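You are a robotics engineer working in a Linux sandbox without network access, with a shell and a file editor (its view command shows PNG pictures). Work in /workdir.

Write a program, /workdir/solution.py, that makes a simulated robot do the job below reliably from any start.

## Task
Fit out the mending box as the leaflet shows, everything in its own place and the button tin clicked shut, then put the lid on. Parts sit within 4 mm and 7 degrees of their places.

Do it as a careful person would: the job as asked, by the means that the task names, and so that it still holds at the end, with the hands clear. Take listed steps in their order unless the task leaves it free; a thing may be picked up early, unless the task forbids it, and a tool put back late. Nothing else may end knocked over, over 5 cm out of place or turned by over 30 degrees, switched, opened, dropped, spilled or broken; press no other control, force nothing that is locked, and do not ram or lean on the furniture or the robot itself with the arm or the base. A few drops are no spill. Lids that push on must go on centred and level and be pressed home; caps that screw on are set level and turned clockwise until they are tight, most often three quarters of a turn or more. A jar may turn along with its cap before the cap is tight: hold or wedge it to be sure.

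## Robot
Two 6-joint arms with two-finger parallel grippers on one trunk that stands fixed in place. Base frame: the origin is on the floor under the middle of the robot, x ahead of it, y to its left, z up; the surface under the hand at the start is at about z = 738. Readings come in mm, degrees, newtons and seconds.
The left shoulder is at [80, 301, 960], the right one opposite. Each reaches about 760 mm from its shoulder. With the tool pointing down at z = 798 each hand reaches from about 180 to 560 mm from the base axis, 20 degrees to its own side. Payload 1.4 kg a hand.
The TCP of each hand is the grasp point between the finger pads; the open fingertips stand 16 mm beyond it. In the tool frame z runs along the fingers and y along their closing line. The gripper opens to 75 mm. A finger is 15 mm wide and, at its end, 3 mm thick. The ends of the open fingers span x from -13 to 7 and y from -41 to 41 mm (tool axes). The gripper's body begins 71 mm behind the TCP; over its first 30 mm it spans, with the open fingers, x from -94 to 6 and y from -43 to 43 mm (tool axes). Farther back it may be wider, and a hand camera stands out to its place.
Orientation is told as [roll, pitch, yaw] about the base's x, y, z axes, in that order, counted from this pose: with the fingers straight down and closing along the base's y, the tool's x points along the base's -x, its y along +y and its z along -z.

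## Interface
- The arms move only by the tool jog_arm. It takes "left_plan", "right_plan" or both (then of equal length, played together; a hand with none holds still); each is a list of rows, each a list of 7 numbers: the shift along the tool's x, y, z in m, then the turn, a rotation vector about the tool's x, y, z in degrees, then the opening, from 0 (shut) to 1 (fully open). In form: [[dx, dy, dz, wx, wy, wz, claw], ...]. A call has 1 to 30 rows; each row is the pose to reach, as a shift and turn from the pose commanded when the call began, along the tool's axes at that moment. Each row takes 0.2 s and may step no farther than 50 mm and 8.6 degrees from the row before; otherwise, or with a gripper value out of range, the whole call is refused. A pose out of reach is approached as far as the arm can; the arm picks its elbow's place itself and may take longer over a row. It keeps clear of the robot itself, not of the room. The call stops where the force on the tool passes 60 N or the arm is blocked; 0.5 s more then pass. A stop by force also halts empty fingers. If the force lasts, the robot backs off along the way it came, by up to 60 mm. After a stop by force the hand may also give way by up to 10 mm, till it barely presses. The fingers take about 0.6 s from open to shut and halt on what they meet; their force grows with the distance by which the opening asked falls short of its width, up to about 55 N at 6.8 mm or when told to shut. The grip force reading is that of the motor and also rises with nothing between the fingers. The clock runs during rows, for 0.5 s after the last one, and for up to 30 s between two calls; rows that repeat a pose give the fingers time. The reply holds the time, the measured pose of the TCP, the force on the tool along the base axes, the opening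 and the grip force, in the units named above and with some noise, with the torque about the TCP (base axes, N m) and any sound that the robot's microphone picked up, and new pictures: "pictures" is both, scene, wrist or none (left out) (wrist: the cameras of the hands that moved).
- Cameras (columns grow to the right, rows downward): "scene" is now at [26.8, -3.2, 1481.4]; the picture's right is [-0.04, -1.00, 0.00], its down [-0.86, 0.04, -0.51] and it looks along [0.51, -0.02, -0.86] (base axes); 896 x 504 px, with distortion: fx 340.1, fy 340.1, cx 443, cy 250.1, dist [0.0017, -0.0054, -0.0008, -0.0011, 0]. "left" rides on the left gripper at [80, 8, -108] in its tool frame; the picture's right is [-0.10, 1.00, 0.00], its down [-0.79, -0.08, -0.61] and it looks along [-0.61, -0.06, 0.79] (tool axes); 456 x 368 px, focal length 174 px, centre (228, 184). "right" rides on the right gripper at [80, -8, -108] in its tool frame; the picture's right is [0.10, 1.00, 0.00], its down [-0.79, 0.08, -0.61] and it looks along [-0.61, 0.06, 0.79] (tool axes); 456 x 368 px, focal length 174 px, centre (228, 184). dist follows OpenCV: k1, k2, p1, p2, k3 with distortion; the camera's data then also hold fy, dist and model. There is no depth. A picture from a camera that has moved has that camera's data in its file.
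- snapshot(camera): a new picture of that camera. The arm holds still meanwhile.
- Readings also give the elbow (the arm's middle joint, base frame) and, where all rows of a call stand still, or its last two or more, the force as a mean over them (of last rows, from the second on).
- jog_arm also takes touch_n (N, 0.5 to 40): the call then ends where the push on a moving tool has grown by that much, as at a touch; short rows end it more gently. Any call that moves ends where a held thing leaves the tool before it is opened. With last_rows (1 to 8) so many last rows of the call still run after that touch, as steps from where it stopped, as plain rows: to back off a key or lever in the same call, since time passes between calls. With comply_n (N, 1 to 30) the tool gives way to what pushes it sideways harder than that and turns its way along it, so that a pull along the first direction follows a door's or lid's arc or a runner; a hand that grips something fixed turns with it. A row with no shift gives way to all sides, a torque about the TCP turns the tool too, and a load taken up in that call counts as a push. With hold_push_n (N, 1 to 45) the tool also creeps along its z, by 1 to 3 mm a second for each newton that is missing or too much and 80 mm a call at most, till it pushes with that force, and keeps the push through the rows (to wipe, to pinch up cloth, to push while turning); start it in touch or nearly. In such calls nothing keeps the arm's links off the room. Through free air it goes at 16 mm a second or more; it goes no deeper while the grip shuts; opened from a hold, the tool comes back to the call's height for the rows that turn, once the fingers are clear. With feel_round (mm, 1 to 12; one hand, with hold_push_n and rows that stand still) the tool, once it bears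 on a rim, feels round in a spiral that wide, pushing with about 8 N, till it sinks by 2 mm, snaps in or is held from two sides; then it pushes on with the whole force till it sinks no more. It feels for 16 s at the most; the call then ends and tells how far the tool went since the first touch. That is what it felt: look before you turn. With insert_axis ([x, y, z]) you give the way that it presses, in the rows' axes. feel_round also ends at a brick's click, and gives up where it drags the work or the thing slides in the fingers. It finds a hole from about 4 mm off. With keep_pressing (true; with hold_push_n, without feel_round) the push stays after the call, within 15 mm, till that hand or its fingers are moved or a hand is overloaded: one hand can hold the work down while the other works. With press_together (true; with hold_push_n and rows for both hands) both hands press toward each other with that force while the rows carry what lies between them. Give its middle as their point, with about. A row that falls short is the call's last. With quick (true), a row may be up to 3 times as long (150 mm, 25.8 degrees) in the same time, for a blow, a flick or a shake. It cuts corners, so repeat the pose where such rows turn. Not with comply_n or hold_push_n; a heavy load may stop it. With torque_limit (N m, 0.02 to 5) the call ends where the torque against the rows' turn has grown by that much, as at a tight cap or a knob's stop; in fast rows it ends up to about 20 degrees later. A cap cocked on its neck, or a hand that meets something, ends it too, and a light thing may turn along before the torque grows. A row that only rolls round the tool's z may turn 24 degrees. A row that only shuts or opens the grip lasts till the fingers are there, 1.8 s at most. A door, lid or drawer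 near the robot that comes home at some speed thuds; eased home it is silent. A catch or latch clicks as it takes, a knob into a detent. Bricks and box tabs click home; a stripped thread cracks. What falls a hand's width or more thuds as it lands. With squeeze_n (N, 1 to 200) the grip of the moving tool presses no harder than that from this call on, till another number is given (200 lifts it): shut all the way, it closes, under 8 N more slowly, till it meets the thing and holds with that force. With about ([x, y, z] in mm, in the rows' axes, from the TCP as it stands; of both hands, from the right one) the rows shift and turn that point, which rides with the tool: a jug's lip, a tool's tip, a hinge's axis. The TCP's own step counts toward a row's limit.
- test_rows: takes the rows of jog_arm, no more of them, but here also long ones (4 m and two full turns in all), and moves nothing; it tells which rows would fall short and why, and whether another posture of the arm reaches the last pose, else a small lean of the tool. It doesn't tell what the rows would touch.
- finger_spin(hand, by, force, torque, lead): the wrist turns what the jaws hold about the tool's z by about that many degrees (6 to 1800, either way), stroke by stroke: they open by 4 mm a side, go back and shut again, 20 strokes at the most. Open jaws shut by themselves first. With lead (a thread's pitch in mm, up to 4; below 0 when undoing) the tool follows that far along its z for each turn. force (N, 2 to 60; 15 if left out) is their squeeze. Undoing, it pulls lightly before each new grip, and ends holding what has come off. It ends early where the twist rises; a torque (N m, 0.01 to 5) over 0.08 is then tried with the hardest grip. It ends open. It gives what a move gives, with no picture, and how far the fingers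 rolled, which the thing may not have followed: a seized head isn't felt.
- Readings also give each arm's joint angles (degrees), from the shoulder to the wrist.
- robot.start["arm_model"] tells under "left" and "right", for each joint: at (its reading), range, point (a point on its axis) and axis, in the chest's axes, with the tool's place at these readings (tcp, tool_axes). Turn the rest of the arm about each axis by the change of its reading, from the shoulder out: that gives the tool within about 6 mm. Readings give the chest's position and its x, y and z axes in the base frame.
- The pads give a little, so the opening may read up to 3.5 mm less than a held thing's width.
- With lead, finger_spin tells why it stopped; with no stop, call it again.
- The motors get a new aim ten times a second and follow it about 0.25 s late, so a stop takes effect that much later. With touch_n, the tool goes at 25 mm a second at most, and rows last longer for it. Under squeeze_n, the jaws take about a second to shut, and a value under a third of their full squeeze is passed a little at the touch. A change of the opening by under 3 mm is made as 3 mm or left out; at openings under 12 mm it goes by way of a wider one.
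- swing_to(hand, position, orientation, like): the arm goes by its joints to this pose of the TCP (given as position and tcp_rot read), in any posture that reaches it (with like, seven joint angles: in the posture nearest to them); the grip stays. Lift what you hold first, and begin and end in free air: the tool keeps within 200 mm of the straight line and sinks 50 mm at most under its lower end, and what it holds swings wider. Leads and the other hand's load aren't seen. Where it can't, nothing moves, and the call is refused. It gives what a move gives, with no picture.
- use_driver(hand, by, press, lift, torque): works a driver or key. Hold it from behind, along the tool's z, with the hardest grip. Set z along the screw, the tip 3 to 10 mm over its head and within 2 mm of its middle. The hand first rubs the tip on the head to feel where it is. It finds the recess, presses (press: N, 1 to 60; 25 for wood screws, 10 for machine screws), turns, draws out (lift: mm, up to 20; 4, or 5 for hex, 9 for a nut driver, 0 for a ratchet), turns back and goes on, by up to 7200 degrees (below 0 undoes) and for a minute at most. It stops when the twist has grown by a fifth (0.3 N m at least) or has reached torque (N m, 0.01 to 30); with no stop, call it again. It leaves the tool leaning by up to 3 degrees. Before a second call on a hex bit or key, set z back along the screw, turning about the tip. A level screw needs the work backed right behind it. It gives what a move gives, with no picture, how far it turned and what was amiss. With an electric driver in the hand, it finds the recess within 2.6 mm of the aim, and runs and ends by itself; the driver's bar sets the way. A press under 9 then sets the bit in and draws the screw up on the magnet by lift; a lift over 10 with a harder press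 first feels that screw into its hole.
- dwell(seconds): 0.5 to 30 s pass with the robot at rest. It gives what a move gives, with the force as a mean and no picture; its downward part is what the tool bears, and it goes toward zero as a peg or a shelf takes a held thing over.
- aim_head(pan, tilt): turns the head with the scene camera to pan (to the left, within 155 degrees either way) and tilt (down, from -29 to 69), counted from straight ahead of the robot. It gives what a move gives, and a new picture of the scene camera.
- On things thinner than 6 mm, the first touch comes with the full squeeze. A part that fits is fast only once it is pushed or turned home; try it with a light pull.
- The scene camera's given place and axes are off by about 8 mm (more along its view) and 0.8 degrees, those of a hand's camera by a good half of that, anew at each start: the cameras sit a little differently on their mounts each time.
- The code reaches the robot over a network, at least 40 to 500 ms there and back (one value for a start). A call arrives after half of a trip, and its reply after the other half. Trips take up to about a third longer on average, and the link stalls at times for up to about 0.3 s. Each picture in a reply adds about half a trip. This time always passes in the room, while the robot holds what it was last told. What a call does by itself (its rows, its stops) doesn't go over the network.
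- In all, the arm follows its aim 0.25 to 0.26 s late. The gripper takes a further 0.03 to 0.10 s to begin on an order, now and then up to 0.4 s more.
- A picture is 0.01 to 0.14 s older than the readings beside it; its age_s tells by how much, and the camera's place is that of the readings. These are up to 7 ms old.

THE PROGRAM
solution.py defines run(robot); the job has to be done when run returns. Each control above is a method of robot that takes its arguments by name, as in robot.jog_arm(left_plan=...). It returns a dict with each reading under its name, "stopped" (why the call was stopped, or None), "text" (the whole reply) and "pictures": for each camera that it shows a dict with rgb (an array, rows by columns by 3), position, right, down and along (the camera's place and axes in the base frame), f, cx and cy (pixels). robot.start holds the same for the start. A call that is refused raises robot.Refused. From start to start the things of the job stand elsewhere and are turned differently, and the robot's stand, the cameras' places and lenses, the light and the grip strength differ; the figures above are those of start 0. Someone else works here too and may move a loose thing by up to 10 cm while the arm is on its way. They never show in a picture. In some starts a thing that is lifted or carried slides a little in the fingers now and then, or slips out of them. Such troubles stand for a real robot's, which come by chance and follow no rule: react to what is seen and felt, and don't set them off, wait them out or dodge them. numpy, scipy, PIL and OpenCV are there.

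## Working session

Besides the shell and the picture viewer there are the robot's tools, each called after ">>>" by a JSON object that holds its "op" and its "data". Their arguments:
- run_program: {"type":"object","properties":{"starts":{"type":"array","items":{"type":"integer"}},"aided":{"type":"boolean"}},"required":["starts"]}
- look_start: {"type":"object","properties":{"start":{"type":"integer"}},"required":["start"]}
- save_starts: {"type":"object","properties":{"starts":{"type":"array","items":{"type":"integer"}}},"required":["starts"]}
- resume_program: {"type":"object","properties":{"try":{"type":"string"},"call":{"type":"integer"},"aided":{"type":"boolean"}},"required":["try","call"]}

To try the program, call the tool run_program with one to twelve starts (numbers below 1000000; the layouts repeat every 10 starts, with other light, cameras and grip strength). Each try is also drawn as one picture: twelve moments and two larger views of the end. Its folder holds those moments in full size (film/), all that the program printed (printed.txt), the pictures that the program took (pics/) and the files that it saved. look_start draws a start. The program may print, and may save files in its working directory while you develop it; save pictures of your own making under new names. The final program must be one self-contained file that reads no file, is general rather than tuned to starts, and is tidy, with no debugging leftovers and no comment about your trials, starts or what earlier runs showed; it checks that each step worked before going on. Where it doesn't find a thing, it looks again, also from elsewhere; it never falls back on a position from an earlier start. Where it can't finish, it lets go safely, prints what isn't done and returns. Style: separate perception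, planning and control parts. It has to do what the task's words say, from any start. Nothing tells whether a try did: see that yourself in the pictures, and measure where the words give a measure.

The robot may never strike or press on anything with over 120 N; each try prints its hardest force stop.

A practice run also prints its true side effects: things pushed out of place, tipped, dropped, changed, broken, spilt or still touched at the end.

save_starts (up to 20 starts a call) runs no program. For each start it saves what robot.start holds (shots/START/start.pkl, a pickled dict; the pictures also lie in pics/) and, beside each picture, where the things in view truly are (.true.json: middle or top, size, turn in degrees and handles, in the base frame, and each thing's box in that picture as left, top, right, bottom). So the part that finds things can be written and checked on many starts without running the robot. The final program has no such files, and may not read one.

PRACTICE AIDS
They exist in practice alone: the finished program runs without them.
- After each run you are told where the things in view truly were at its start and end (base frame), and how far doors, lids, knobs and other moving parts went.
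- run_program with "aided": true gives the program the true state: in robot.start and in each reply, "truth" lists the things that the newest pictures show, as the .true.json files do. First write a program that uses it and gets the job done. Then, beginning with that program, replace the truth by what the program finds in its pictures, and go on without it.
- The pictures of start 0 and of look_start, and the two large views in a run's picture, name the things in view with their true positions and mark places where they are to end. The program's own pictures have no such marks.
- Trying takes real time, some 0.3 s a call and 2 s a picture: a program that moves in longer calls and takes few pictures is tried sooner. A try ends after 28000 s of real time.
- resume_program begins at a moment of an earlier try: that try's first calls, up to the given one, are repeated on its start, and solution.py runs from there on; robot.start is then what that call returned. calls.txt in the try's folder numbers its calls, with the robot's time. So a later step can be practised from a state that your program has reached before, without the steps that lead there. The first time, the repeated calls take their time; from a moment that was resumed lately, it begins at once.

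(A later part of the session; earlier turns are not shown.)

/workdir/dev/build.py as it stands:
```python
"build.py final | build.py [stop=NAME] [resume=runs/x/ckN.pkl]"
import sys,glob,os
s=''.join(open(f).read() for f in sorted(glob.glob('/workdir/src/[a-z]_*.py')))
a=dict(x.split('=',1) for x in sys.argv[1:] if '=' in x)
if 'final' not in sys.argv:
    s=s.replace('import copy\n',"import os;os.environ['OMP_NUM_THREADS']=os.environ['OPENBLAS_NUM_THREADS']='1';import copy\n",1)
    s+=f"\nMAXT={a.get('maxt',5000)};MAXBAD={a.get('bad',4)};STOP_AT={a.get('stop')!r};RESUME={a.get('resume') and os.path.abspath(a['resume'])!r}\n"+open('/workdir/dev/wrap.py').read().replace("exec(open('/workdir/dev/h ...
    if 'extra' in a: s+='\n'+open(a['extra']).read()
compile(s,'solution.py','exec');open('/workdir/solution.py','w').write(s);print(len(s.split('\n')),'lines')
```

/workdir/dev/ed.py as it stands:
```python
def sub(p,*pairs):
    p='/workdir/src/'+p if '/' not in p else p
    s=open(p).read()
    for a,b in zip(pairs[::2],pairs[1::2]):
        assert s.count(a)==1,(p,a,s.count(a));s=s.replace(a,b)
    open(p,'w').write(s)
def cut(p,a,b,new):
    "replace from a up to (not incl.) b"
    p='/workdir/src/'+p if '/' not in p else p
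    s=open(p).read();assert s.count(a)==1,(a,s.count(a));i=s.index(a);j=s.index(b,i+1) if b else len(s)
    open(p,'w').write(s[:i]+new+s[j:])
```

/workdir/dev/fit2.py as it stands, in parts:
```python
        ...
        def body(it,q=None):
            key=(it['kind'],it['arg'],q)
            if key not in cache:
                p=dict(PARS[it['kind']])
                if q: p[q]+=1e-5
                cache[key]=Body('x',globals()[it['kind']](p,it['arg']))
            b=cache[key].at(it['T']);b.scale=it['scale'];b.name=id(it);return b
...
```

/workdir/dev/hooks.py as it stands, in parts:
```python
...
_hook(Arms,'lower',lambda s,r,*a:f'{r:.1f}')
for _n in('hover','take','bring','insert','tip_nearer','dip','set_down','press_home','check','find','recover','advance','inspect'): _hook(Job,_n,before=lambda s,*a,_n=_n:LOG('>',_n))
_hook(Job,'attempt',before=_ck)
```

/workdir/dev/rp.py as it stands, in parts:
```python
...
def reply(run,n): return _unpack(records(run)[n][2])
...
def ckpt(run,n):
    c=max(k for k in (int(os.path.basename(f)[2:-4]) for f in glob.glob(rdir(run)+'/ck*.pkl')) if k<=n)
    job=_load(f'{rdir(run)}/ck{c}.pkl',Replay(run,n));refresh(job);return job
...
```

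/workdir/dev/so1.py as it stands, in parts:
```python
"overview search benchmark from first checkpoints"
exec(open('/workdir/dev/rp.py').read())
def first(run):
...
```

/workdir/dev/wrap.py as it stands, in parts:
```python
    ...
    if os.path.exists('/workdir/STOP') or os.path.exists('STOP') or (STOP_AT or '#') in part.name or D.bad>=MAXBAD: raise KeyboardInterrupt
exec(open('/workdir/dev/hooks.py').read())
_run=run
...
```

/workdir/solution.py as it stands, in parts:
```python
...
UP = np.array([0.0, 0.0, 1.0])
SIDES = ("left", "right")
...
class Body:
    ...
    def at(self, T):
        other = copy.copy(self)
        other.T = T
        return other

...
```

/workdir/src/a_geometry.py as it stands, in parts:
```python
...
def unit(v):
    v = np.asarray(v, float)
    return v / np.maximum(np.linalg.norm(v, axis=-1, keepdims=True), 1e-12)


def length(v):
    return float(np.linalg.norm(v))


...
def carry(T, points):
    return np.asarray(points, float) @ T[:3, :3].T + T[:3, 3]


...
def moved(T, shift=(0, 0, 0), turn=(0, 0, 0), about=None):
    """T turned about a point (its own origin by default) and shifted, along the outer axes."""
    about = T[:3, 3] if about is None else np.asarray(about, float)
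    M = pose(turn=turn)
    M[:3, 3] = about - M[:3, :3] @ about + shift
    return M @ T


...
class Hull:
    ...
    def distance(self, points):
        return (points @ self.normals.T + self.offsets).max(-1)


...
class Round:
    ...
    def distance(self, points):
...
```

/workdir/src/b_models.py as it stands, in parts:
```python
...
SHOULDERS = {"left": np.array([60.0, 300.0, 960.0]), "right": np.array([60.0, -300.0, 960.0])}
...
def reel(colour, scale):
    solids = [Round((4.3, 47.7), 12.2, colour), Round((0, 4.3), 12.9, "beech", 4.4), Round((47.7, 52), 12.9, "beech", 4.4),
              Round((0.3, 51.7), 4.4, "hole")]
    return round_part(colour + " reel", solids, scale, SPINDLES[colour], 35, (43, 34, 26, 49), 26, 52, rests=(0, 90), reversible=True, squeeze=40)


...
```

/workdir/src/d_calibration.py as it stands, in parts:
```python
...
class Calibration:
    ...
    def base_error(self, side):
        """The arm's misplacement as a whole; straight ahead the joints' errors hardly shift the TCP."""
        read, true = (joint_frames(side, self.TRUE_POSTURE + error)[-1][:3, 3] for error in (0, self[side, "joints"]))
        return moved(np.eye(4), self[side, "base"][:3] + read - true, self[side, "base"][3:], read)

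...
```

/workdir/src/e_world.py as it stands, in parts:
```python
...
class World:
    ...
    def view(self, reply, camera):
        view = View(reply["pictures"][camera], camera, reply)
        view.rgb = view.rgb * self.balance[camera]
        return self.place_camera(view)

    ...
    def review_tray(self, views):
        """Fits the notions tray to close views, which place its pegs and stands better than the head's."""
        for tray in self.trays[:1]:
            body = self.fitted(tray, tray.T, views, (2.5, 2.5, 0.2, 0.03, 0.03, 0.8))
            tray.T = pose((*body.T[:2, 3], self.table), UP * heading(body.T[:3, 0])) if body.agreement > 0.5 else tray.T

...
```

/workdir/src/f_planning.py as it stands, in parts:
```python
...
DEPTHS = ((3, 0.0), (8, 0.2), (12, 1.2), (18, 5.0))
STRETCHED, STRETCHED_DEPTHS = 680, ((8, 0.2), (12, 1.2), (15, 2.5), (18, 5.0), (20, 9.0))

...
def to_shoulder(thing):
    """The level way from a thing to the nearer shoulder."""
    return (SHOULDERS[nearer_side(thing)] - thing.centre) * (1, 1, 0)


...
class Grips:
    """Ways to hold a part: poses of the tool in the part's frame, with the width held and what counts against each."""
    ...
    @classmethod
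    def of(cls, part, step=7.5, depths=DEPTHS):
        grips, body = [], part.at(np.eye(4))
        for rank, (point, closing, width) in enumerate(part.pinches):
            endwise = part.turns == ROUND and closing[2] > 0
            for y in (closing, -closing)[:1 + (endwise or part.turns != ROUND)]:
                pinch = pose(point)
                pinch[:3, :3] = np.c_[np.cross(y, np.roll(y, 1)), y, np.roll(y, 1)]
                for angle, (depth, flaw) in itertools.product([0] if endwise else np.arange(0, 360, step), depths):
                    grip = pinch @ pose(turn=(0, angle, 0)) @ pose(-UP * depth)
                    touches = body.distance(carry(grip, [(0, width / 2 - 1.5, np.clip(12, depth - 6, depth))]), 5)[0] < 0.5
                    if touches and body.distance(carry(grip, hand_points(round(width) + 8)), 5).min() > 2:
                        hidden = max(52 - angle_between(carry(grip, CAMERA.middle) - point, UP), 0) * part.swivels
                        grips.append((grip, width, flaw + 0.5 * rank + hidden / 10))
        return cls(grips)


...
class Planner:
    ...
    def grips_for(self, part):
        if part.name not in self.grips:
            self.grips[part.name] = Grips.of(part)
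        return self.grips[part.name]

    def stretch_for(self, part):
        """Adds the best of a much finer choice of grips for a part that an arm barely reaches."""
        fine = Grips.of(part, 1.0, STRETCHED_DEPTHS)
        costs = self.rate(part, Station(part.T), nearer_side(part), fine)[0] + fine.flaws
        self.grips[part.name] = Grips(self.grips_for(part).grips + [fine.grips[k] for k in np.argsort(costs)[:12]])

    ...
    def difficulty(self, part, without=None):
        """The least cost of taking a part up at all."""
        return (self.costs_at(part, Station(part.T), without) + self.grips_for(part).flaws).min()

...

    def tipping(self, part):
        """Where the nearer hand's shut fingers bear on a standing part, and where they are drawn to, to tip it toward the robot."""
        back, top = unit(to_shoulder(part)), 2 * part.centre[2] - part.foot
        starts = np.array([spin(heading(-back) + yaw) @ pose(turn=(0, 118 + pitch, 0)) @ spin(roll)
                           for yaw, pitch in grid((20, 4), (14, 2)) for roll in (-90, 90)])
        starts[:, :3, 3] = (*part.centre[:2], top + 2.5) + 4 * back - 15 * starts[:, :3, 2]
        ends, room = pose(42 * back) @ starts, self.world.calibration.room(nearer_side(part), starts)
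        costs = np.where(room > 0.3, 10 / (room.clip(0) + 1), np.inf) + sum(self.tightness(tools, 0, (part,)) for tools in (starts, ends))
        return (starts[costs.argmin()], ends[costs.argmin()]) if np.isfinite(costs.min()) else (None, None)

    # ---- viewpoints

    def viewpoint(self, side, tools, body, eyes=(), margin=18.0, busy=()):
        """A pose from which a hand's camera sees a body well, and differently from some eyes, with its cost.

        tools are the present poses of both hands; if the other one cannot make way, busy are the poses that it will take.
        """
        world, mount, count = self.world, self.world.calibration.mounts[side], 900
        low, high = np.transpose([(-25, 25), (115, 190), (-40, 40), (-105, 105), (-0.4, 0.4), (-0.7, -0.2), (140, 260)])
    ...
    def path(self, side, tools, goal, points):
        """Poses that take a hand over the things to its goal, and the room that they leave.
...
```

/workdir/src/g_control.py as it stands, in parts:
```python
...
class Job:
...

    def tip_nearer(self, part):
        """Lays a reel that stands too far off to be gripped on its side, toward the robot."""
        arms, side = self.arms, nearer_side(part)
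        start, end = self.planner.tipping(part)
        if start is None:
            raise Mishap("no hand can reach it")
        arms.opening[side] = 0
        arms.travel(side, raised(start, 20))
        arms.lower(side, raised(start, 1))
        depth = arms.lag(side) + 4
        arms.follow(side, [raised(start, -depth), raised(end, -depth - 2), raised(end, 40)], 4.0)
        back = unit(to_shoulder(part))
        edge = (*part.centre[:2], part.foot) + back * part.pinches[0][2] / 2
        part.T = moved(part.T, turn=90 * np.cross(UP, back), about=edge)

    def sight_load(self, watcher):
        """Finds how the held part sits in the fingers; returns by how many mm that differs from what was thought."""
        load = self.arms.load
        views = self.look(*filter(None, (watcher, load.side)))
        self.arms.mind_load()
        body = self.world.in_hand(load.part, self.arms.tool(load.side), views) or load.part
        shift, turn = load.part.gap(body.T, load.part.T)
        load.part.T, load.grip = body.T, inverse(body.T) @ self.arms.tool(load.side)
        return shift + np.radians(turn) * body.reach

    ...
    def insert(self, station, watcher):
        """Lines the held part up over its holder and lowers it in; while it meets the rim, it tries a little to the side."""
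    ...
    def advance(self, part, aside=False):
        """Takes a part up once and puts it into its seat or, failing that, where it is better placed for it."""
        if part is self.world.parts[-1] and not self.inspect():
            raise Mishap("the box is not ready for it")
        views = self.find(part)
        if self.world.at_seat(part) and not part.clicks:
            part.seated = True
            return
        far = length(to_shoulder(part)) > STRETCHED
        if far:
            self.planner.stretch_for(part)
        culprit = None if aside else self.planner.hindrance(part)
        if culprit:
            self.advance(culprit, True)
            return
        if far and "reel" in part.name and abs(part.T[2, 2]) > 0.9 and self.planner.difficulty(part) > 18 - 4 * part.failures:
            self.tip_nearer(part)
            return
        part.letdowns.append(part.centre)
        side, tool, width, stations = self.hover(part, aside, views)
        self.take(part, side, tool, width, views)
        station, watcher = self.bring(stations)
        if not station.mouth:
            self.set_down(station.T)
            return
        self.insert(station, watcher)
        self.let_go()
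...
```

>>> {"op": "resume_program", "data": {"try": "020_start11", "call": 45, "aided": true}}

```text
start 11: the program ran to its end; ended at 205 s after 28 calls; force stops 0; side effects: none; picture: runs/027_start11/film.png
truly, at the start (base frame, mm): mending box middle [530.0, 41.0, 764.0], turned -98.0 degrees; long divider middle [495.0, -216.0, 761.0], turned -7.0 degrees; short divider middle [459.0, -159.0, 761.0], turned -7.0 degrees; short divider middle [541.0, -195.0, 761.0], turned -7.0 degrees; mending box lid middle [483.0, -317.0, 773.0], turned -7.0 degrees; white thread reel middle [586.0, 244.0, 767.0], turned -43.0 degrees; yellow thread reel middle [511.0, 259.0, 767.0], turned -13.0 degrees; red thread reel middle [652.0, 427.0, 767.0], turned -59.0 degrees; green thread reel middle [569.0, 389.0, 767.0], turned -97.0 degrees; blue thread reel middle [628.0, 247.0, 767.0], turned -97.0 degrees; black thread reel middle [807.0, 378.0, 761.0], turned 119.0 degrees; gold thimble middle [372.0, 260.0, 752.0], turned -169.0 degrees; silver thimble middle [448.0, 436.0, 749.0], turned -141.0 degrees; green needle case middle [508.0, 320.0, 772.0], turned -81.0 degrees; purple needle case middle [501.0, 464.0, 772.0], turned -97.0 degrees; pin cushion middle [577.0, 455.0, 768.0], turned -97.0 degrees
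truly, at the end (base frame, mm): mending box middle [530.0, 41.0, 764.0], turned -98.0 degrees; long divider middle [495.0, -216.0, 761.0], turned -7.0 degrees; short divider middle [459.0, -159.0, 761.0], turned -7.0 degrees; short divider middle [541.0, -195.0, 761.0], turned -7.0 degrees; mending box lid middle [483.0, -317.0, 773.0], turned -7.0 degrees; white thread reel middle [586.0, 244.0, 767.0], turned -43.0 degrees; yellow thread reel middle [511.0, 259.0, 767.0], turned -13.0 degrees; red thread reel middle [652.0, 427.0, 767.0], turned -59.0 degrees; green thread reel middle [569.0, 389.0, 767.0], turned -97.0 degrees; blue thread reel middle [628.0, 247.0, 767.0], turned -97.0 degrees; black thread reel middle [807.0, 378.0, 761.0], turned 120.0 degrees; gold thimble middle [372.0, 260.0, 752.0], turned -169.0 degrees; silver thimble middle [448.0, 436.0, 749.0], turned -141.0 degrees; green needle case middle [508.0, 320.0, 772.0], turned -81.0 degrees; pin cushion middle [577.0, 455.0, 768.0], turned -97.0 degrees; button tin middle [561.0, 322.0, 764.0], turned -97.0 degrees
stopped
```

```bash
cd /workdir && grep -E "reel|pictures" runs/027_start11/log.txt | sed -E 's/ +/ /g' | cut -c1-130
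```

```text
 47 171s . jog l 1 {'pictures': 'wrist'} [759.3, 342.6, 861.0] F [-1.2, -0.5, 0.6] w 75.0 
 47 171s review black reel True [808.7 374.6 760.6] tilt 0 cert 0.30 terr [ 1.7 -3.4 -0.4] [0.2s]
 50 179s . jog l 1 {'pictures': 'wrist'} [749.6, 345.4, 849.4] F [-0.1, -0.5, -0.1] w 75.0 
 50 179s review black reel True [809.8 374. 762.1] tilt 0 cert 0.45 terr [ 2.8 -4. 1.1] [0.3s]
 59 191s . jog l 1 {'pictures': 'wrist'} [798.6, 374.9, 788.0] F [-2.5, 1.5, 2.7] w 0.0 
 59 191s reel [807.0, 378.0, 761.0] [808.2 374.2 790.3]
 61 193s . jog l 1 {'pictures': 'wrist'} [794.2, 373.6, 789.1] F [1.9, 0.2, 0.5] w 0.0 
 61 193s reel [805.0, 377.0, 761.0] [803.6 373.7 791.6]
 63 195s . jog l 1 {'pictures': 'wrist'} [788.9, 372.5, 789.6] F [3.0, 0.2, 0.7] w 0.0 
 63 195s reel [802.0, 377.0, 762.0] [798.3 372.8 792.4]
 65 197s . jog l 1 {'pictures': 'wrist'} [782.9, 371.5, 789.6] F [1.1, -0.1, 1.4] w 0.0 
 65 197s reel [799.0, 376.0, 763.0] [792.1 371.7 791.7]
 67 199s . jog l 1 {'pictures': 'wrist'} [773.3, 370.1, 781.5] F [1.9, -0.1, -0.2] w 0.0 
 67 199s reel [807.0, 378.0, 761.0] [782.8 370.5 784.1]
 69 201s . jog l 1 {'pictures': 'wrist'} [766.2, 369.9, 778.3] F [1.1, -0.2, -0.7] w 0.0 
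 69 201s reel [807.0, 378.0, 761.0] [775.8 369.9 780.9]
 71 203s . jog l 1 {'pictures': 'wrist'} [760.0, 369.7, 776.9] F [0.2, 0.2, -1.1] w 0.0 
 71 203s reel [807.0, 378.0, 761.0] [769.7 369.5 779.9]
 73 205s . jog l 1 {'pictures': 'wrist'} [753.9, 368.9, 776.7] F [1.5, -0.6, -0.2] w 0.0 
 73 205s reel [807.0, 378.0, 761.0] [763.6 369. 779.6]
 73 205s END ['long divider', 'short divider 1', 'short divider 2', 'white reel', 'yellow reel', 'red reel', 'green reel', 'blue r
```

```bash
cd /workdir && cp -r src /tmp/src_tip && cat > /tmp/e6.py <<'EOF'
import sys;sys.path.insert(0,'dev')
from ed import *
F='f_planning.py';G='g_control.py';E='e_world.py';B='b_models.py'
cut(F,'    def tipping(self, part):','    # ---- viewpoints','')
cut(G,'    def tip_nearer(self, part):','    def sight_load','')
cut(G,'        if far and "reel" in part.name','        part.letdowns.append','')
sub(G,'''        far = length(to_shoulder(part)) > STRETCHED
        if far:
''','''        if length(to_shoulder(part)) > STRETCHED:
''')
sub(B,'(43, 34, 26, 49)','(43, 34, 26)')
sub(F,', (20, 9.0))',', (20, 8.0), (22, 14.0))',
'def of(cls, part, step=7.5, depths=DEPTHS):','def of(cls, part, pinches, step=7.5, depths=DEPTHS):',
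'in enumerate(part.pinches):','in enumerate(pinches):','Grips.of(part)\n','Grips.of(part, part.pinches)\n',
'''                    touches = body.distance(carry(grip, [(0, width / 2 - 1.5, np.clip(12, depth - 6, depth))]), 5)[0] < 0.5
                    if touches and''','''                    pads = carry(grip, [(x, width / 2 - 1.5, np.clip(12, depth - 6, depth)) for x in (0, 4.5)])
                    if body.distance(pads, 5).min() < 0.7 and''',
'flaw + 0.5 * rank +','flaw + 0.5 * rank ** 2 +',
'''        fine = Grips.of(part, 1.0, STRETCHED_DEPTHS)
''','''        point, closing, width = part.pinches[0]
        fine = Grips.of(part, [(point + rise * UP, closing, width) for rise in (0, 6, 10)], 1.0, STRETCHED_DEPTHS)
''')
s=open('dev/hooks.py').read().replace("'tip_nearer',","");open('dev/hooks.py','w').write(s)
EOF
python /tmp/e6.py; cat > /tmp/t.py <<'EOF'
exec(open('/workdir/dev/rp.py').read())
for run,n,nm in (('020_start11',237,'black reel'),('020_start15',281,'black reel')):
    job=ckpt(run,n);w,pl=job.world,job.planner;p={p.name:p for p in w.parts}[nm];p.failures=0;w.furniture=w.furniture[:2];T=p.T
    w.review_tray([w.view(reply(run,n),'left')])
    for extra in (-4,-2,0,2,4) if n==237 else (8,10,12,14,16):
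        back=unit(to_shoulder(p.at(T)));p.T=moved(T,-extra*back)
        pl.grips={};pl.stretch_for(p);print(run,extra,round(pl.difficulty(p),1))
for s in (10,11,12,13,15,17,18,19):
    w=ckpt(f'020_start{s}',70).world;print(s,round(w.table),[(w.calibration[c,'joints'][3].round(1),w.calibration.base_error(c)[:3,:3]@SHOULDERS[c]+w.calibration.base_error(c)[:3,3]-SHOULDERS[c]) for c in SIDES])
EOF
python /tmp/t.py
```

```text
020_start11 -4 20.9
020_start11 -2 22.0
020_start11 0 inf
020_start11 2 inf
020_start11 4 inf
020_start15 8 10.5
020_start15 10 12.0
020_start15 12 13.3
020_start15 14 14.7
020_start15 16 17.5
10 740 [(np.float64(1.6), array([ 6.2,  1.4, -2.7])), (np.float64(0.8), array([ 3.1, -1.9, -2.5]))]
11 735 [(np.float64(-1.8), array([-7.1,  0.5,  0.8])), (np.float64(-0.5), array([-2.6,  1.3, -2.9]))]
12 741 [(np.float64(0.5), array([ 4.3, -2.7, -0.9])), (np.float64(-2.3), array([-9.4, -1.1, -5.1]))]
13 741 [(np.float64(0.2), array([ 5.1, -0.5, -2.8])), (np.float64(2.3), array([ 8.5,  0.3, -5.4]))]
15 744 [(np.float64(2.4), array([ 9.3,  0.1, -6.4])), (np.float64(-2.2), array([-8.6, -2.9, -1.1]))]
17 743 [(np.float64(-3.9), array([-10. ,   0.5,   2.3])), (np.float64(1.6), array([ 6.8,  0.7, -6.6]))]
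18 745 [(np.float64(0.3), array([ 2.2,  2.3, -3.2])), (np.float64(1.2), array([ 4.1, -0.5, -2.2]))]
19 738 [(np.float64(-0.5), array([-0.3,  2.6, -5. ])), (np.float64(0.3), array([-1.7,  5.6, -2.2]))]
```

```bash
cd /workdir && ls && wc -l src/*.py && ls runs | tail -20 && df -h /workdir | tail -1 && python dev/build.py bad=6 && cp -r src /tmp/src_bak6 && wc -l solution.py
```

```text
crop.py
dev
pics
runs
shots
solution.py
src
start0
v
   338 src/a_geometry.py
   301 src/b_models.py
   201 src/c_vision.py
   223 src/c_vision2.py
   146 src/d_calibration.py
   452 src/e_world.py
   307 src/f_planning.py
   534 src/g_control.py
  2502 total
017_start3
018_start3
019_start3
020_start10
020_start11
020_start12
020_start13
020_start14
020_start15
020_start16
020_start17
020_start18
020_start19
021_start18
022_start11
023_start11
024_start11
025_start11
026_start11
027_start11
/dev/vda        252G  3.7G   78G   5% /
2616 lines
2615 solution.py
```

>>> {"op": "run_program", "data": {"starts": [10,11,12,13,14,15,16,17,18,19], "aided": true}}

```text
start 10: the program ran to its end; ended at 1790 s after 919 calls; force stops 0; side effects: none; picture: runs/028_start10/film.png
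truly, at the start (base frame, mm): mending box middle [511.0, 52.0, 765.0], turned -90.0 degrees; long divider middle [469.0, -212.0, 764.0], turned -4.0 degrees; short divider middle [430.0, -156.0, 764.0], turned -4.0 degrees; short divider middle [514.0, -189.0, 764.0], turned -4.0 degrees; mending box lid middle [461.0, -322.0, 775.0], turned -4.0 degrees; white thread reel middle [443.0, 274.0, 768.0], turned -99.0 degrees; yellow thread reel middle [412.0, 274.0, 768.0], turned 169.0 degrees; red thread reel middle [572.0, 525.0, 762.0], turned -126.0 degrees; green thread reel middle [527.0, 378.0, 768.0], turned -91.0 degrees; blue thread reel middle [608.0, 298.0, 768.0], turned -126.0 degrees; black thread reel middle [734.0, 431.0, 762.0], turned 2.0 degrees; gold thimble middle [357.0, 294.0, 752.0], turned -99.0 degrees; silver thimble middle [390.0, 505.0, 746.0], turned 19.0 degrees; green needle case middle [465.0, 287.0, 773.0], turned 120.0 degrees; purple needle case middle [430.0, 497.0, 754.0], turned -175.0 degrees; pin cushion middle [527.0, 442.0, 769.0], turned -91.0 degrees
truly, at the end (base frame, mm): mending box middle [529.0, 56.0, 765.0], turned -89.0 degrees; long divider middle [548.0, 56.0, 767.0], turned 91.0 degrees; short divider middle [528.0, 98.0, 767.0], turned 1.0 degrees; short divider middle [530.0, 13.0, 767.0], turned 1.0 degrees; mending box lid middle [510.0, 39.0, 816.0], turned 93.0 degrees; white thread reel middle [578.0, 162.0, 772.0], turned 148.0 degrees; yellow thread reel middle [579.0, 122.0, 772.0], turned 87.0 degrees; red thread reel middle [580.0, 76.0, 772.0], turned 101.0 degrees; green thread reel middle [580.0, 36.0, 772.0], turned -105.0 degrees; blue thread reel middle [581.0, -10.0, 772.0], turned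 131.0 degrees; black thread reel middle [582.0, -50.0, 772.0], turned -13.0 degrees; gold thimble middle [524.0, 160.0, 786.0], turned -6.0 degrees; silver thimble middle [526.0, 122.0, 786.0], turned 170.0 degrees; green needle case middle [526.0, 74.0, 777.0], turned -134.0 degrees; purple needle case middle [527.0, 36.0, 777.0], turned 63.0 degrees; pin cushion middle [478.0, 140.0, 773.0], turned -142.0 degrees
stopped

start 11: the program ran to its end; ended at 1945 s after 935 calls; force stops 0; side effects: none; picture: runs/028_start11/film.png
truly, at the start (base frame, mm): mending box middle [530.0, 41.0, 764.0], turned -98.0 degrees; long divider middle [495.0, -216.0, 761.0], turned -7.0 degrees; short divider middle [459.0, -159.0, 761.0], turned -7.0 degrees; short divider middle [541.0, -195.0, 761.0], turned -7.0 degrees; mending box lid middle [483.0, -317.0, 773.0], turned -7.0 degrees; white thread reel middle [586.0, 244.0, 767.0], turned -43.0 degrees; yellow thread reel middle [511.0, 259.0, 767.0], turned -13.0 degrees; red thread reel middle [652.0, 427.0, 767.0], turned -59.0 degrees; green thread reel middle [569.0, 389.0, 767.0], turned -97.0 degrees; blue thread reel middle [628.0, 247.0, 767.0], turned -97.0 degrees; black thread reel middle [807.0, 378.0, 761.0], turned 119.0 degrees; gold thimble middle [372.0, 260.0, 752.0], turned -169.0 degrees; silver thimble middle [448.0, 436.0, 749.0], turned -141.0 degrees; green needle case middle [508.0, 320.0, 772.0], turned -81.0 degrees; purple needle case middle [501.0, 464.0, 772.0], turned -97.0 degrees; pin cushion middle [577.0, 455.0, 768.0], turned -97.0 degrees
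truly, at the end (base frame, mm): mending box middle [531.0, 40.0, 764.0], turned -98.0 degrees; long divider middle [551.0, 37.0, 766.0], turned 82.0 degrees; short divider middle [538.0, 84.0, 766.0], turned -8.0 degrees; short divider middle [525.0, -4.0, 766.0], turned -8.0 degrees; mending box lid middle [531.0, 39.0, 813.0], turned 82.0 degrees; white thread reel middle [599.0, 142.0, 771.0], turned -104.0 degrees; yellow thread reel middle [594.0, 100.0, 771.0], turned -111.0 degrees; red thread reel middle [587.0, 53.0, 771.0], turned -165.0 degrees; green thread reel middle [581.0, 11.0, 771.0], turned -150.0 degrees; blue thread reel middle [574.0, -36.0, 771.0], turned -172.0 degrees; black thread reel middle [567.0, -78.0, 771.0], turned 131.0 degrees; gold thimble middle [543.0, 149.0, 785.0], turned 129.0 degrees; silver thimble middle [538.0, 109.0, 785.0], turned -157.0 degrees; green needle case middle [531.0, 60.0, 776.0], turned -119.0 degrees; purple needle case middle [526.0, 21.0, 776.0], turned -127.0 degrees; pin cushion middle [493.0, 136.0, 772.0], turned -148.0 degrees
stopped

start 12: the program ran to its end; ended at 1176 s after 555 calls; force stops 0; side effects: mb reel blue is still touched; picture: runs/028_start12/film.png
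truly, at the start (base frame, mm): mending box middle [531.0, 27.0, 767.0], turned -94.0 degrees; long divider middle [498.0, -239.0, 765.0], turned 0.0 degrees; short divider middle [449.0, -188.0, 765.0], turned 0.0 degrees; short divider middle [546.0, -213.0, 765.0], turned 0.0 degrees; mending box lid middle [498.0, -347.0, 776.0], turned 0.0 degrees; white thread reel middle [583.0, 304.0, 757.0], turned -4.0 degrees; yellow thread reel middle [389.0, 242.0, 770.0], turned -129.0 degrees; red thread reel middle [764.0, 350.0, 764.0], turned -32.0 degrees; green thread reel middle [541.0, 368.0, 770.0], turned -14.0 degrees; blue thread reel middle [682.0, -19.0, 764.0], turned -172.0 degrees; black thread reel middle [735.0, 399.0, 764.0], turned 99.0 degrees; gold thimble middle [322.0, 273.0, 748.0], turned -51.0 degrees; silver thimble middle [400.0, 384.0, 753.0], turned -49.0 degrees; green needle case middle [585.0, 363.0, 775.0], turned -43.0 degrees; purple needle case middle [485.0, 436.0, 775.0], turned -91.0 degrees; pin cushion middle [555.0, 434.0, 771.0], turned -91.0 degrees
truly, at the end (base frame, mm): mending box middle [531.0, 26.0, 767.0], turned -94.0 degrees; long divider middle [549.0, 25.0, 769.0], turned 86.0 degrees; short divider middle [534.0, 68.0, 769.0], turned -4.0 degrees; short divider middle [528.0, -16.0, 769.0], turned -4.0 degrees; mending box lid middle [498.0, -347.0, 776.0], turned 0.0 degrees; white thread reel middle [588.0, 126.0, 773.0], turned 11.0 degrees; yellow thread reel middle [584.0, 86.0, 773.0], turned 121.0 degrees; red thread reel middle [581.0, 42.0, 773.0], turned -98.0 degrees; green thread reel middle [578.0, 3.0, 773.0], turned -86.0 degrees; blue thread reel middle [676.0, -17.0, 764.0], turned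 -174.0 degrees; black thread reel middle [573.0, -81.0, 773.0], turned 66.0 degrees; gold thimble middle [322.0, 273.0, 748.0], turned -51.0 degrees; silver thimble middle [400.0, 384.0, 753.0], turned -49.0 degrees; green needle case middle [585.0, 363.0, 775.0], turned -43.0 degrees; purple needle case middle [485.0, 436.0, 775.0], turned -91.0 degrees; pin cushion middle [555.0, 434.0, 771.0], turned -91.0 degrees
stopped

start 13: the program ran to its end; ended at 1879 s after 843 calls; force stops 0; side effects: none; picture: runs/028_start13/film.png
truly, at the start (base frame, mm): mending box middle [407.0, 14.0, 772.0], turned -109.0 degrees; long divider middle [347.0, -236.0, 770.0], turned -16.0 degrees; short divider middle [319.0, -171.0, 770.0], turned -16.0 degrees; short divider middle [398.0, -222.0, 770.0], turned -16.0 degrees; mending box lid middle [315.0, -347.0, 781.0], turned -16.0 degrees; white thread reel middle [489.0, 215.0, 775.0], turned -105.0 degrees; yellow thread reel middle [439.0, 221.0, 775.0], turned -150.0 degrees; red thread reel middle [688.0, 293.0, 769.0], turned 36.0 degrees; green thread reel middle [524.0, 346.0, 775.0], turned -105.0 degrees; blue thread reel middle [591.0, 238.0, 775.0], turned 166.0 degrees; black thread reel middle [788.0, 337.0, 769.0], turned 4.0 degrees; gold thimble middle [384.0, 236.0, 758.0], turned 165.0 degrees; silver thimble middle [428.0, 469.0, 760.0], turned 7.0 degrees; green needle case middle [427.0, 325.0, 781.0], turned 15.0 degrees; purple needle case middle [490.0, 456.0, 781.0], turned -76.0 degrees; pin cushion middle [541.0, 411.0, 776.0], turned -105.0 degrees
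truly, at the end (base frame, mm): mending box middle [408.0, 14.0, 772.0], turned -109.0 degrees; long divider middle [427.0, 8.0, 774.0], turned 71.0 degrees; short divider middle [423.0, 57.0, 774.0], turned -19.0 degrees; short divider middle [392.0, -29.0, 774.0], turned -19.0 degrees; mending box lid middle [408.0, 15.0, 822.0], turned 71.0 degrees; white thread reel middle [495.0, 102.0, 779.0], turned -117.0 degrees; yellow thread reel middle [481.0, 62.0, 779.0], turned 116.0 degrees; red thread reel middle [465.0, 17.0, 779.0], turned -51.0 degrees; green thread reel middle [451.0, -24.0, 779.0], turned 94.0 degrees; blue thread reel middle [435.0, -69.0, 779.0], turned 64.0 degrees; black thread reel middle [421.0, -109.0, 779.0], turned 15.0 degrees; gold thimble middle [443.0, 120.0, 794.0], turned 94.0 degrees; silver thimble middle [429.0, 83.0, 794.0], turned -50.0 degrees; green needle case middle [411.0, 34.0, 785.0], turned 56.0 degrees; purple needle case middle [398.0, -3.0, 785.0], turned -117.0 degrees; pin cushion middle [388.0, 118.0, 781.0], turned -176.0 degrees

start 14: the program ran to its end; ended at 1951 s after 712 calls; force stops 0; side effects: none; picture: runs/028_start14/film.png
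truly, at the start (base frame, mm): mending box middle [389.0, 184.0, 779.0], turned -80.0 degrees; long divider middle [406.0, -73.0, 776.0], turned 11.0 degrees; short divider middle [348.0, -22.0, 776.0], turned 13.0 degrees; short divider middle [419.0, -39.0, 776.0], turned 11.0 degrees; mending box lid middle [426.0, -197.0, 795.0], turned 11.0 degrees; white thread reel middle [364.0, 389.0, 782.0], turned -80.0 degrees; yellow thread reel middle [254.0, 384.0, 782.0], turned 66.0 degrees; red thread reel middle [387.0, 684.0, 776.0], turned 64.0 degrees; green thread reel middle [339.0, 527.0, 782.0], turned -80.0 degrees; blue thread reel middle [500.0, 467.0, 776.0], turned -9.0 degrees; black thread reel middle [485.0, 691.0, 776.0], turned 16.0 degrees; gold thimble middle [187.0, 346.0, 764.0], turned -77.0 degrees; silver thimble middle [150.0, 527.0, 767.0], turned 135.0 degrees; green needle case middle [278.0, 466.0, 788.0], turned -125.0 degrees; purple needle case middle [248.0, 582.0, 788.0], turned -80.0 degrees; pin cushion middle [326.0, 596.0, 783.0], turned -80.0 degrees
truly, at the end (base frame, mm): mending box middle [389.0, 184.0, 779.0], turned -80.0 degrees; long divider middle [410.0, 188.0, 781.0], turned -80.0 degrees; short divider middle [398.0, 138.0, 781.0], turned 11.0 degrees; short divider middle [381.0, 230.0, 781.0], turned 10.0 degrees; mending box lid middle [426.0, -197.0, 795.0], turned 11.0 degrees; white thread reel middle [423.0, 309.0, 786.0], turned -166.0 degrees; yellow thread reel middle [431.0, 265.0, 786.0], turned 115.0 degrees; red thread reel middle [387.0, 684.0, 776.0], turned 64.0 degrees; green thread reel middle [448.0, 172.0, 786.0], turned 111.0 degrees; blue thread reel middle [457.0, 123.0, 786.0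], turned -163.0 degrees; black thread reel middle [465.0, 79.0, 786.0], turned 170.0 degrees; gold thimble middle [187.0, 346.0, 764.0], turned -77.0 degrees; green needle case middle [278.0, 466.0, 788.0], turned -125.0 degrees; purple needle case middle [248.0, 582.0, 788.0], turned -80.0 degrees; pin cushion middle [326.0, 596.0, 783.0], turned -80.0 degrees; button tin middle [351.0, 458.0, 779.0], turned -80.0 degrees
stopped

start 15: the program ran to its end; ended at 2104 s after 1105 calls; force stops 0; side effects: none; picture: runs/028_start15/film.png
truly, at the start (base frame, mm): mending box middle [478.0, -118.0, 773.0], turned -102.0 degrees; long divider middle [380.0, -354.0, 771.0], turned -14.0 degrees; short divider middle [351.0, -292.0, 771.0], turned -14.0 degrees; short divider middle [427.0, -338.0, 771.0], turned -14.0 degrees; mending box lid middle [355.0, -458.0, 783.0], turned -14.0 degrees; white thread reel middle [532.0, 83.0, 776.0], turned -102.0 degrees; yellow thread reel middle [456.0, 127.0, 776.0], turned 60.0 degrees; red thread reel middle [604.0, 205.0, 776.0], turned 143.0 degrees; green thread reel middle [560.0, 218.0, 776.0], turned -102.0 degrees; blue thread reel middle [632.0, 49.0, 776.0], turned 6.0 degrees; black thread reel middle [801.0, 194.0, 770.0], turned 161.0 degrees; gold thimble middle [386.0, 264.0, 758.0], turned 94.0 degrees; silver thimble middle [392.0, 90.0, 761.0], turned -119.0 degrees; green needle case middle [469.0, 167.0, 782.0], turned -102.0 degrees; purple needle case middle [494.0, 333.0, 782.0], turned -163.0 degrees; pin cushion middle [574.0, 286.0, 777.0], turned -102.0 degrees
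truly, at the end (base frame, mm): mending box middle [479.0, -118.0, 773.0], turned -102.0 degrees; long divider middle [499.0, -122.0, 775.0], turned 78.0 degrees; short divider middle [488.0, -73.0, 775.0], turned -12.0 degrees; short divider middle [468.0, -164.0, 775.0], turned -12.0 degrees; mending box lid middle [352.0, -457.0, 784.0], turned -14.0 degrees; white thread reel middle [556.0, -18.0, 780.0], turned -77.0 degrees; yellow thread reel middle [547.0, -60.0, 780.0], turned 64.0 degrees; red thread reel middle [537.0, -108.0, 780.0], turned 109.0 degrees; green thread reel middle [528.0, -151.0, 780.0], turned -40.0 degrees; blue thread reel middle [518.0, -199.0, 780.0], turned 114.0 degrees; black thread reel middle [509.0, -241.0, 780.0], turned -114.0 degrees; gold thimble middle [499.0, -6.0, 795.0], turned -116.0 degrees; silver thimble middle [489.0, -47.0, 795.0], turned -48.0 degrees; green needle case middle [480.0, -98.0, 786.0], turned -165.0 degrees; purple needle case middle [472.0, -138.0, 786.0], turned -153.0 degrees; pin cushion middle [445.0, -16.0, 781.0], turned -136.0 degrees
stopped

start 16: the program ran to its end; ended at 263 s after 87 calls; force stops 0; side effects: none; picture: runs/028_start16/film.png
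truly, at the start (base frame, mm): mending box middle [448.0, 4.0, 775.0], turned 172.0 degrees; long divider middle [404.0, -254.0, 774.0], turned -12.0 degrees; short divider middle [369.0, -188.0, 774.0], turned -12.0 degrees; short divider middle [457.0, -237.0, 774.0], turned -12.0 degrees; mending box lid middle [379.0, -371.0, 785.0], turned -12.0 degrees; white thread reel middle [500.0, 180.0, 778.0], turned -102.0 degrees; yellow thread reel middle [455.0, 207.0, 778.0], turned 4.0 degrees; red thread reel middle [797.0, 226.0, 772.0], turned 163.0 degrees; green thread reel middle [527.0, 305.0, 778.0], turned -102.0 degrees; blue thread reel middle [578.0, 211.0, 778.0], turned -136.0 degrees; black thread reel middle [726.0, 417.0, 772.0], turned -145.0 degrees; gold thimble middle [403.0, 361.0, 764.0], turned 176.0 degrees; silver thimble middle [395.0, 414.0, 776.0], turned -64.0 degrees; green needle case middle [443.0, 257.0, 783.0], turned -102.0 degrees; purple needle case middle [469.0, 382.0, 783.0], turned -102.0 degrees; pin cushion middle [540.0, 367.0, 779.0], turned -102.0 degrees
truly, at the end (base frame, mm): mending box middle [448.0, 4.0, 775.0], turned 172.0 degrees; long divider middle [446.0, -15.0, 777.0], turned -8.0 degrees; short divider middle [369.0, -188.0, 774.0], turned -12.0 degrees; short divider middle [457.0, -237.0, 774.0], turned -12.0 degrees; mending box lid middle [379.0, -371.0, 785.0], turned -12.0 degrees; white thread reel middle [500.0, 180.0, 778.0], turned -102.0 degrees; yellow thread reel middle [455.0, 207.0, 778.0], turned 4.0 degrees; red thread reel middle [797.0, 226.0, 772.0], turned 163.0 degrees; green thread reel middle [527.0, 305.0, 778.0], turned -102.0 degrees; blue thread reel middle [578.0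, 211.0, 778.0], turned -136.0 degrees; black thread reel middle [726.0, 417.0, 772.0], turned -145.0 degrees; gold thimble middle [403.0, 361.0, 764.0], turned 176.0 degrees; silver thimble middle [395.0, 414.0, 776.0], turned -64.0 degrees; green needle case middle [443.0, 257.0, 783.0], turned -102.0 degrees; purple needle case middle [469.0, 382.0, 783.0], turned -102.0 degrees; pin cushion middle [540.0, 367.0, 779.0], turned -102.0 degrees
                                                               ^^^^^^^^^^^
  File "solution.py", line 250, in centre
    return self.outward(self.middle)
           ~~~~~~~~~~~~^^^^^^^^^^^^^
  File "solution.py", line 261, in outward
    return carry(self.T, np.asarray(points, float) * self.scale)
  File "solution.py", line 54, in carry
    return np.asarray(points, float) @ T[:3, :3].T + T[:3, 3]
                                       ~^^^^^^^^
TypeError: 'NoneType' object is not subscriptable

start 17: the program ran to its end; ended at 275 s after 87 calls; force stops 0; side effects: none; picture: runs/028_start17/film.png
truly, at the start (base frame, mm): mending box middle [518.0, 61.0, 772.0], turned -104.0 degrees; long divider middle [405.0, -203.0, 770.0], turned -14.0 degrees; short divider middle [372.0, -136.0, 770.0], turned -14.0 degrees; short divider middle [459.0, -187.0, 770.0], turned -14.0 degrees; mending box lid middle [376.0, -320.0, 781.0], turned -14.0 degrees; white thread reel middle [550.0, 248.0, 775.0], turned -103.0 degrees; yellow thread reel middle [419.0, 261.0, 775.0], turned -87.0 degrees; red thread reel middle [799.0, 323.0, 769.0], turned -134.0 degrees; green thread reel middle [577.0, 371.0, 775.0], turned -102.0 degrees; blue thread reel middle [692.0, 248.0, 769.0], turned 177.0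 degrees; black thread reel middle [615.0, 390.0, 762.0], turned -113.0 degrees; gold thimble middle [351.0, 191.0, 752.0], turned 163.0 degrees; silver thimble middle [492.0, 447.0, 758.0], turned -113.0 degrees; green needle case middle [461.0, 324.0, 780.0], turned 27.0 degrees; purple needle case middle [534.0, 330.0, 780.0], turned 1.0 degrees; pin cushion middle [592.0, 433.0, 776.0], turned -103.0 degrees
truly, at the end (base frame, mm): mending box middle [518.0, 61.0, 772.0], turned -104.0 degrees; long divider middle [537.0, 56.0, 774.0], turned 76.0 degrees; short divider middle [372.0, -136.0, 770.0], turned -14.0 degrees; short divider middle [459.0, -187.0, 770.0], turned -14.0 degrees; mending box lid middle [376.0, -320.0, 781.0], turned -14.0 degrees; white thread reel middle [550.0, 248.0, 775.0], turned -103.0 degrees; yellow thread reel middle [419.0, 261.0, 775.0], turned -87.0 degrees; red thread reel middle [799.0, 323.0, 769.0], turned -134.0 degrees; green thread reel middle [577.0, 371.0, 775.0], turned -102.0 degrees; blue thread reel middle [692.0, 248.0, 769.0], turned 177.0 degrees; black thread reel middle [615.0, 390.0, 762.0], turned -113.0 degrees; gold thimble middle [351.0, 191.0, 752.0], turned 163.0 degrees; silver thimble middle [492.0, 447.0, 758.0], turned -113.0 degrees; green needle case middle [461.0, 324.0, 780.0], turned 27.0 degrees; purple needle case middle [534.0, 330.0, 780.0], turned 1.0 degrees; pin cushion middle [592.0, 433.0, 776.0], turned -103.0 degrees
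                                                               ^^^^^^^^^^^
  File "solution.py", line 250, in centre
    return self.outward(self.middle)
           ~~~~~~~~~~~~^^^^^^^^^^^^^
  File "solution.py", line 261, in outward
    return carry(self.T, np.asarray(points, float) * self.scale)
  File "solution.py", line 54, in carry
    return np.asarray(points, float) @ T[:3, :3].T + T[:3, 3]
                                       ~^^^^^^^^
TypeError: 'NoneType' object is not subscriptable

start 18: the program ran to its end; ended at 1778 s after 781 calls; force stops 0; side effects: none; picture: runs/028_start18/film.png
truly, at the start (base frame, mm): mending box middle [425.0, 60.0, 774.0], turned -100.0 degrees; long divider middle [354.0, -180.0, 772.0], turned -14.0 degrees; short divider middle [325.0, -114.0, 772.0], turned -14.0 degrees; short divider middle [403.0, -163.0, 772.0], turned -14.0 degrees; mending box lid middle [324.0, -295.0, 783.0], turned -14.0 degrees; white thread reel middle [490.0, 243.0, 776.0], turned -102.0 degrees; yellow thread reel middle [377.0, 264.0, 776.0], turned 78.0 degrees; red thread reel middle [776.0, 454.0, 771.0], turned -166.0 degrees; green thread reel middle [517.0, 368.0, 776.0], turned -102.0 degrees; blue thread reel middle [652.0, 258.0, 771.0], turned 54.0 degrees; black thread reel middle [721.0, 349.0, 771.0], turned 147.0 degrees; gold thimble middle [435.0, 273.0, 762.0], turned -115.0 degrees; silver thimble middle [410.0, 519.0, 754.0], turned -178.0 degrees; green needle case middle [406.0, 321.0, 782.0], turned -176.0 degrees; purple needle case middle [459.0, 445.0, 782.0], turned -102.0 degrees; pin cushion middle [530.0, 430.0, 778.0], turned -102.0 degrees
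truly, at the end (base frame, mm): mending box middle [426.0, 60.0, 774.0], turned -100.0 degrees; long divider middle [444.0, 56.0, 775.0], turned 80.0 degrees; short divider middle [418.0, 18.0, 775.0], turned -10.0 degrees; short divider middle [433.0, 102.0, 775.0], turned -10.0 degrees; mending box lid middle [324.0, -295.0, 783.0], turned -14.0 degrees; white thread reel middle [493.0, 155.0, 780.0], turned -113.0 degrees; yellow thread reel middle [486.0, 115.0, 780.0], turned -149.0 degrees; red thread reel middle [479.0, 70.0, 780.0], turned 72.0 degrees; green thread reel middle [472.0, 31.0, 780.0], turned -22.0 degrees; blue thread reel middle [464.0, -13.0, 780.0], turned -46.0 degrees; black thread reel middle [458.0, -53.0, 780.0], turned 83.0 degrees; gold thimble middle [455.0, 172.0, 800.0], turned 143.0 degrees; silver thimble middle [435.0, 125.0, 794.0], turned 61.0 degrees; green needle case middle [426.0, 79.0, 785.0], turned -111.0 degrees; purple needle case middle [420.0, 42.0, 785.0], turned 148.0 degrees; pin cushion middle [530.0, 430.0, 778.0], turned -102.0 degrees
stopped

start 19: the program ran to its end; ended at 703 s after 336 calls; force stops 0; side effects: none; picture: runs/028_start19/film.png
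truly, at the start (base frame, mm): mending box middle [539.0, 122.0, 770.0], turned 11.0 degrees; long divider middle [570.0, -145.0, 768.0], turned 11.0 degrees; short divider middle [512.0, -100.0, 768.0], turned 11.0 degrees; short divider middle [612.0, -109.0, 768.0], turned 11.0 degrees; mending box lid middle [591.0, -252.0, 780.0], turned 11.0 degrees; white thread reel middle [452.0, 326.0, 773.0], turned -157.0 degrees; yellow thread reel middle [372.0, 382.0, 773.0], turned -37.0 degrees; red thread reel middle [720.0, 567.0, 767.0], turned 147.0 degrees; green thread reel middle [530.0, 451.0, 773.0], turned -93.0 degrees; blue thread reel middle [577.0, 318.0, 773.0], turned -59.0 degrees; black thread reel middle [538.0, 590.0, 767.0], turned 102.0 degrees; gold thimble middle [335.0, 309.0, 755.0], turned 87.0 degrees; silver thimble middle [399.0, 562.0, 757.0], turned 114.0 degrees; green needle case middle [429.0, 370.0, 779.0], turned 169.0 degrees; purple needle case middle [475.0, 522.0, 779.0], turned 121.0 degrees; pin cushion middle [534.0, 522.0, 775.0], turned -93.0 degrees
truly, at the end (base frame, mm): mending box middle [539.0, 121.0, 770.0], turned 11.0 degrees; long divider middle [534.0, 142.0, 772.0], turned 11.0 degrees; short divider middle [516.0, 124.0, 792.0], turned 102.0 degrees; short divider middle [492.0, 112.0, 772.0], turned 101.0 degrees; mending box lid middle [591.0, -252.0, 780.0], turned 11.0 degrees; white thread reel middle [452.0, 326.0, 773.0], turned -157.0 degrees; yellow thread reel middle [372.0, 382.0, 773.0], turned -37.0 degrees; red thread reel middle [720.0, 567.0, 767.0], turned 147.0 degrees; green thread reel middle [530.0, 451.0, 773.0], turned -93.0 degrees; blue thread reel middle [577.0, 318.0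, 773.0], turned -59.0 degrees; black thread reel middle [538.0, 590.0, 767.0], turned 102.0 degrees; gold thimble middle [335.0, 309.0, 755.0], turned 87.0 degrees; silver thimble middle [399.0, 562.0, 757.0], turned 114.0 degrees; green needle case middle [429.0, 370.0, 779.0], turned 169.0 degrees; purple needle case middle [475.0, 522.0, 779.0], turned 121.0 degrees; pin cushion middle [534.0, 522.0, 775.0], turned -93.0 degrees
stopped
```

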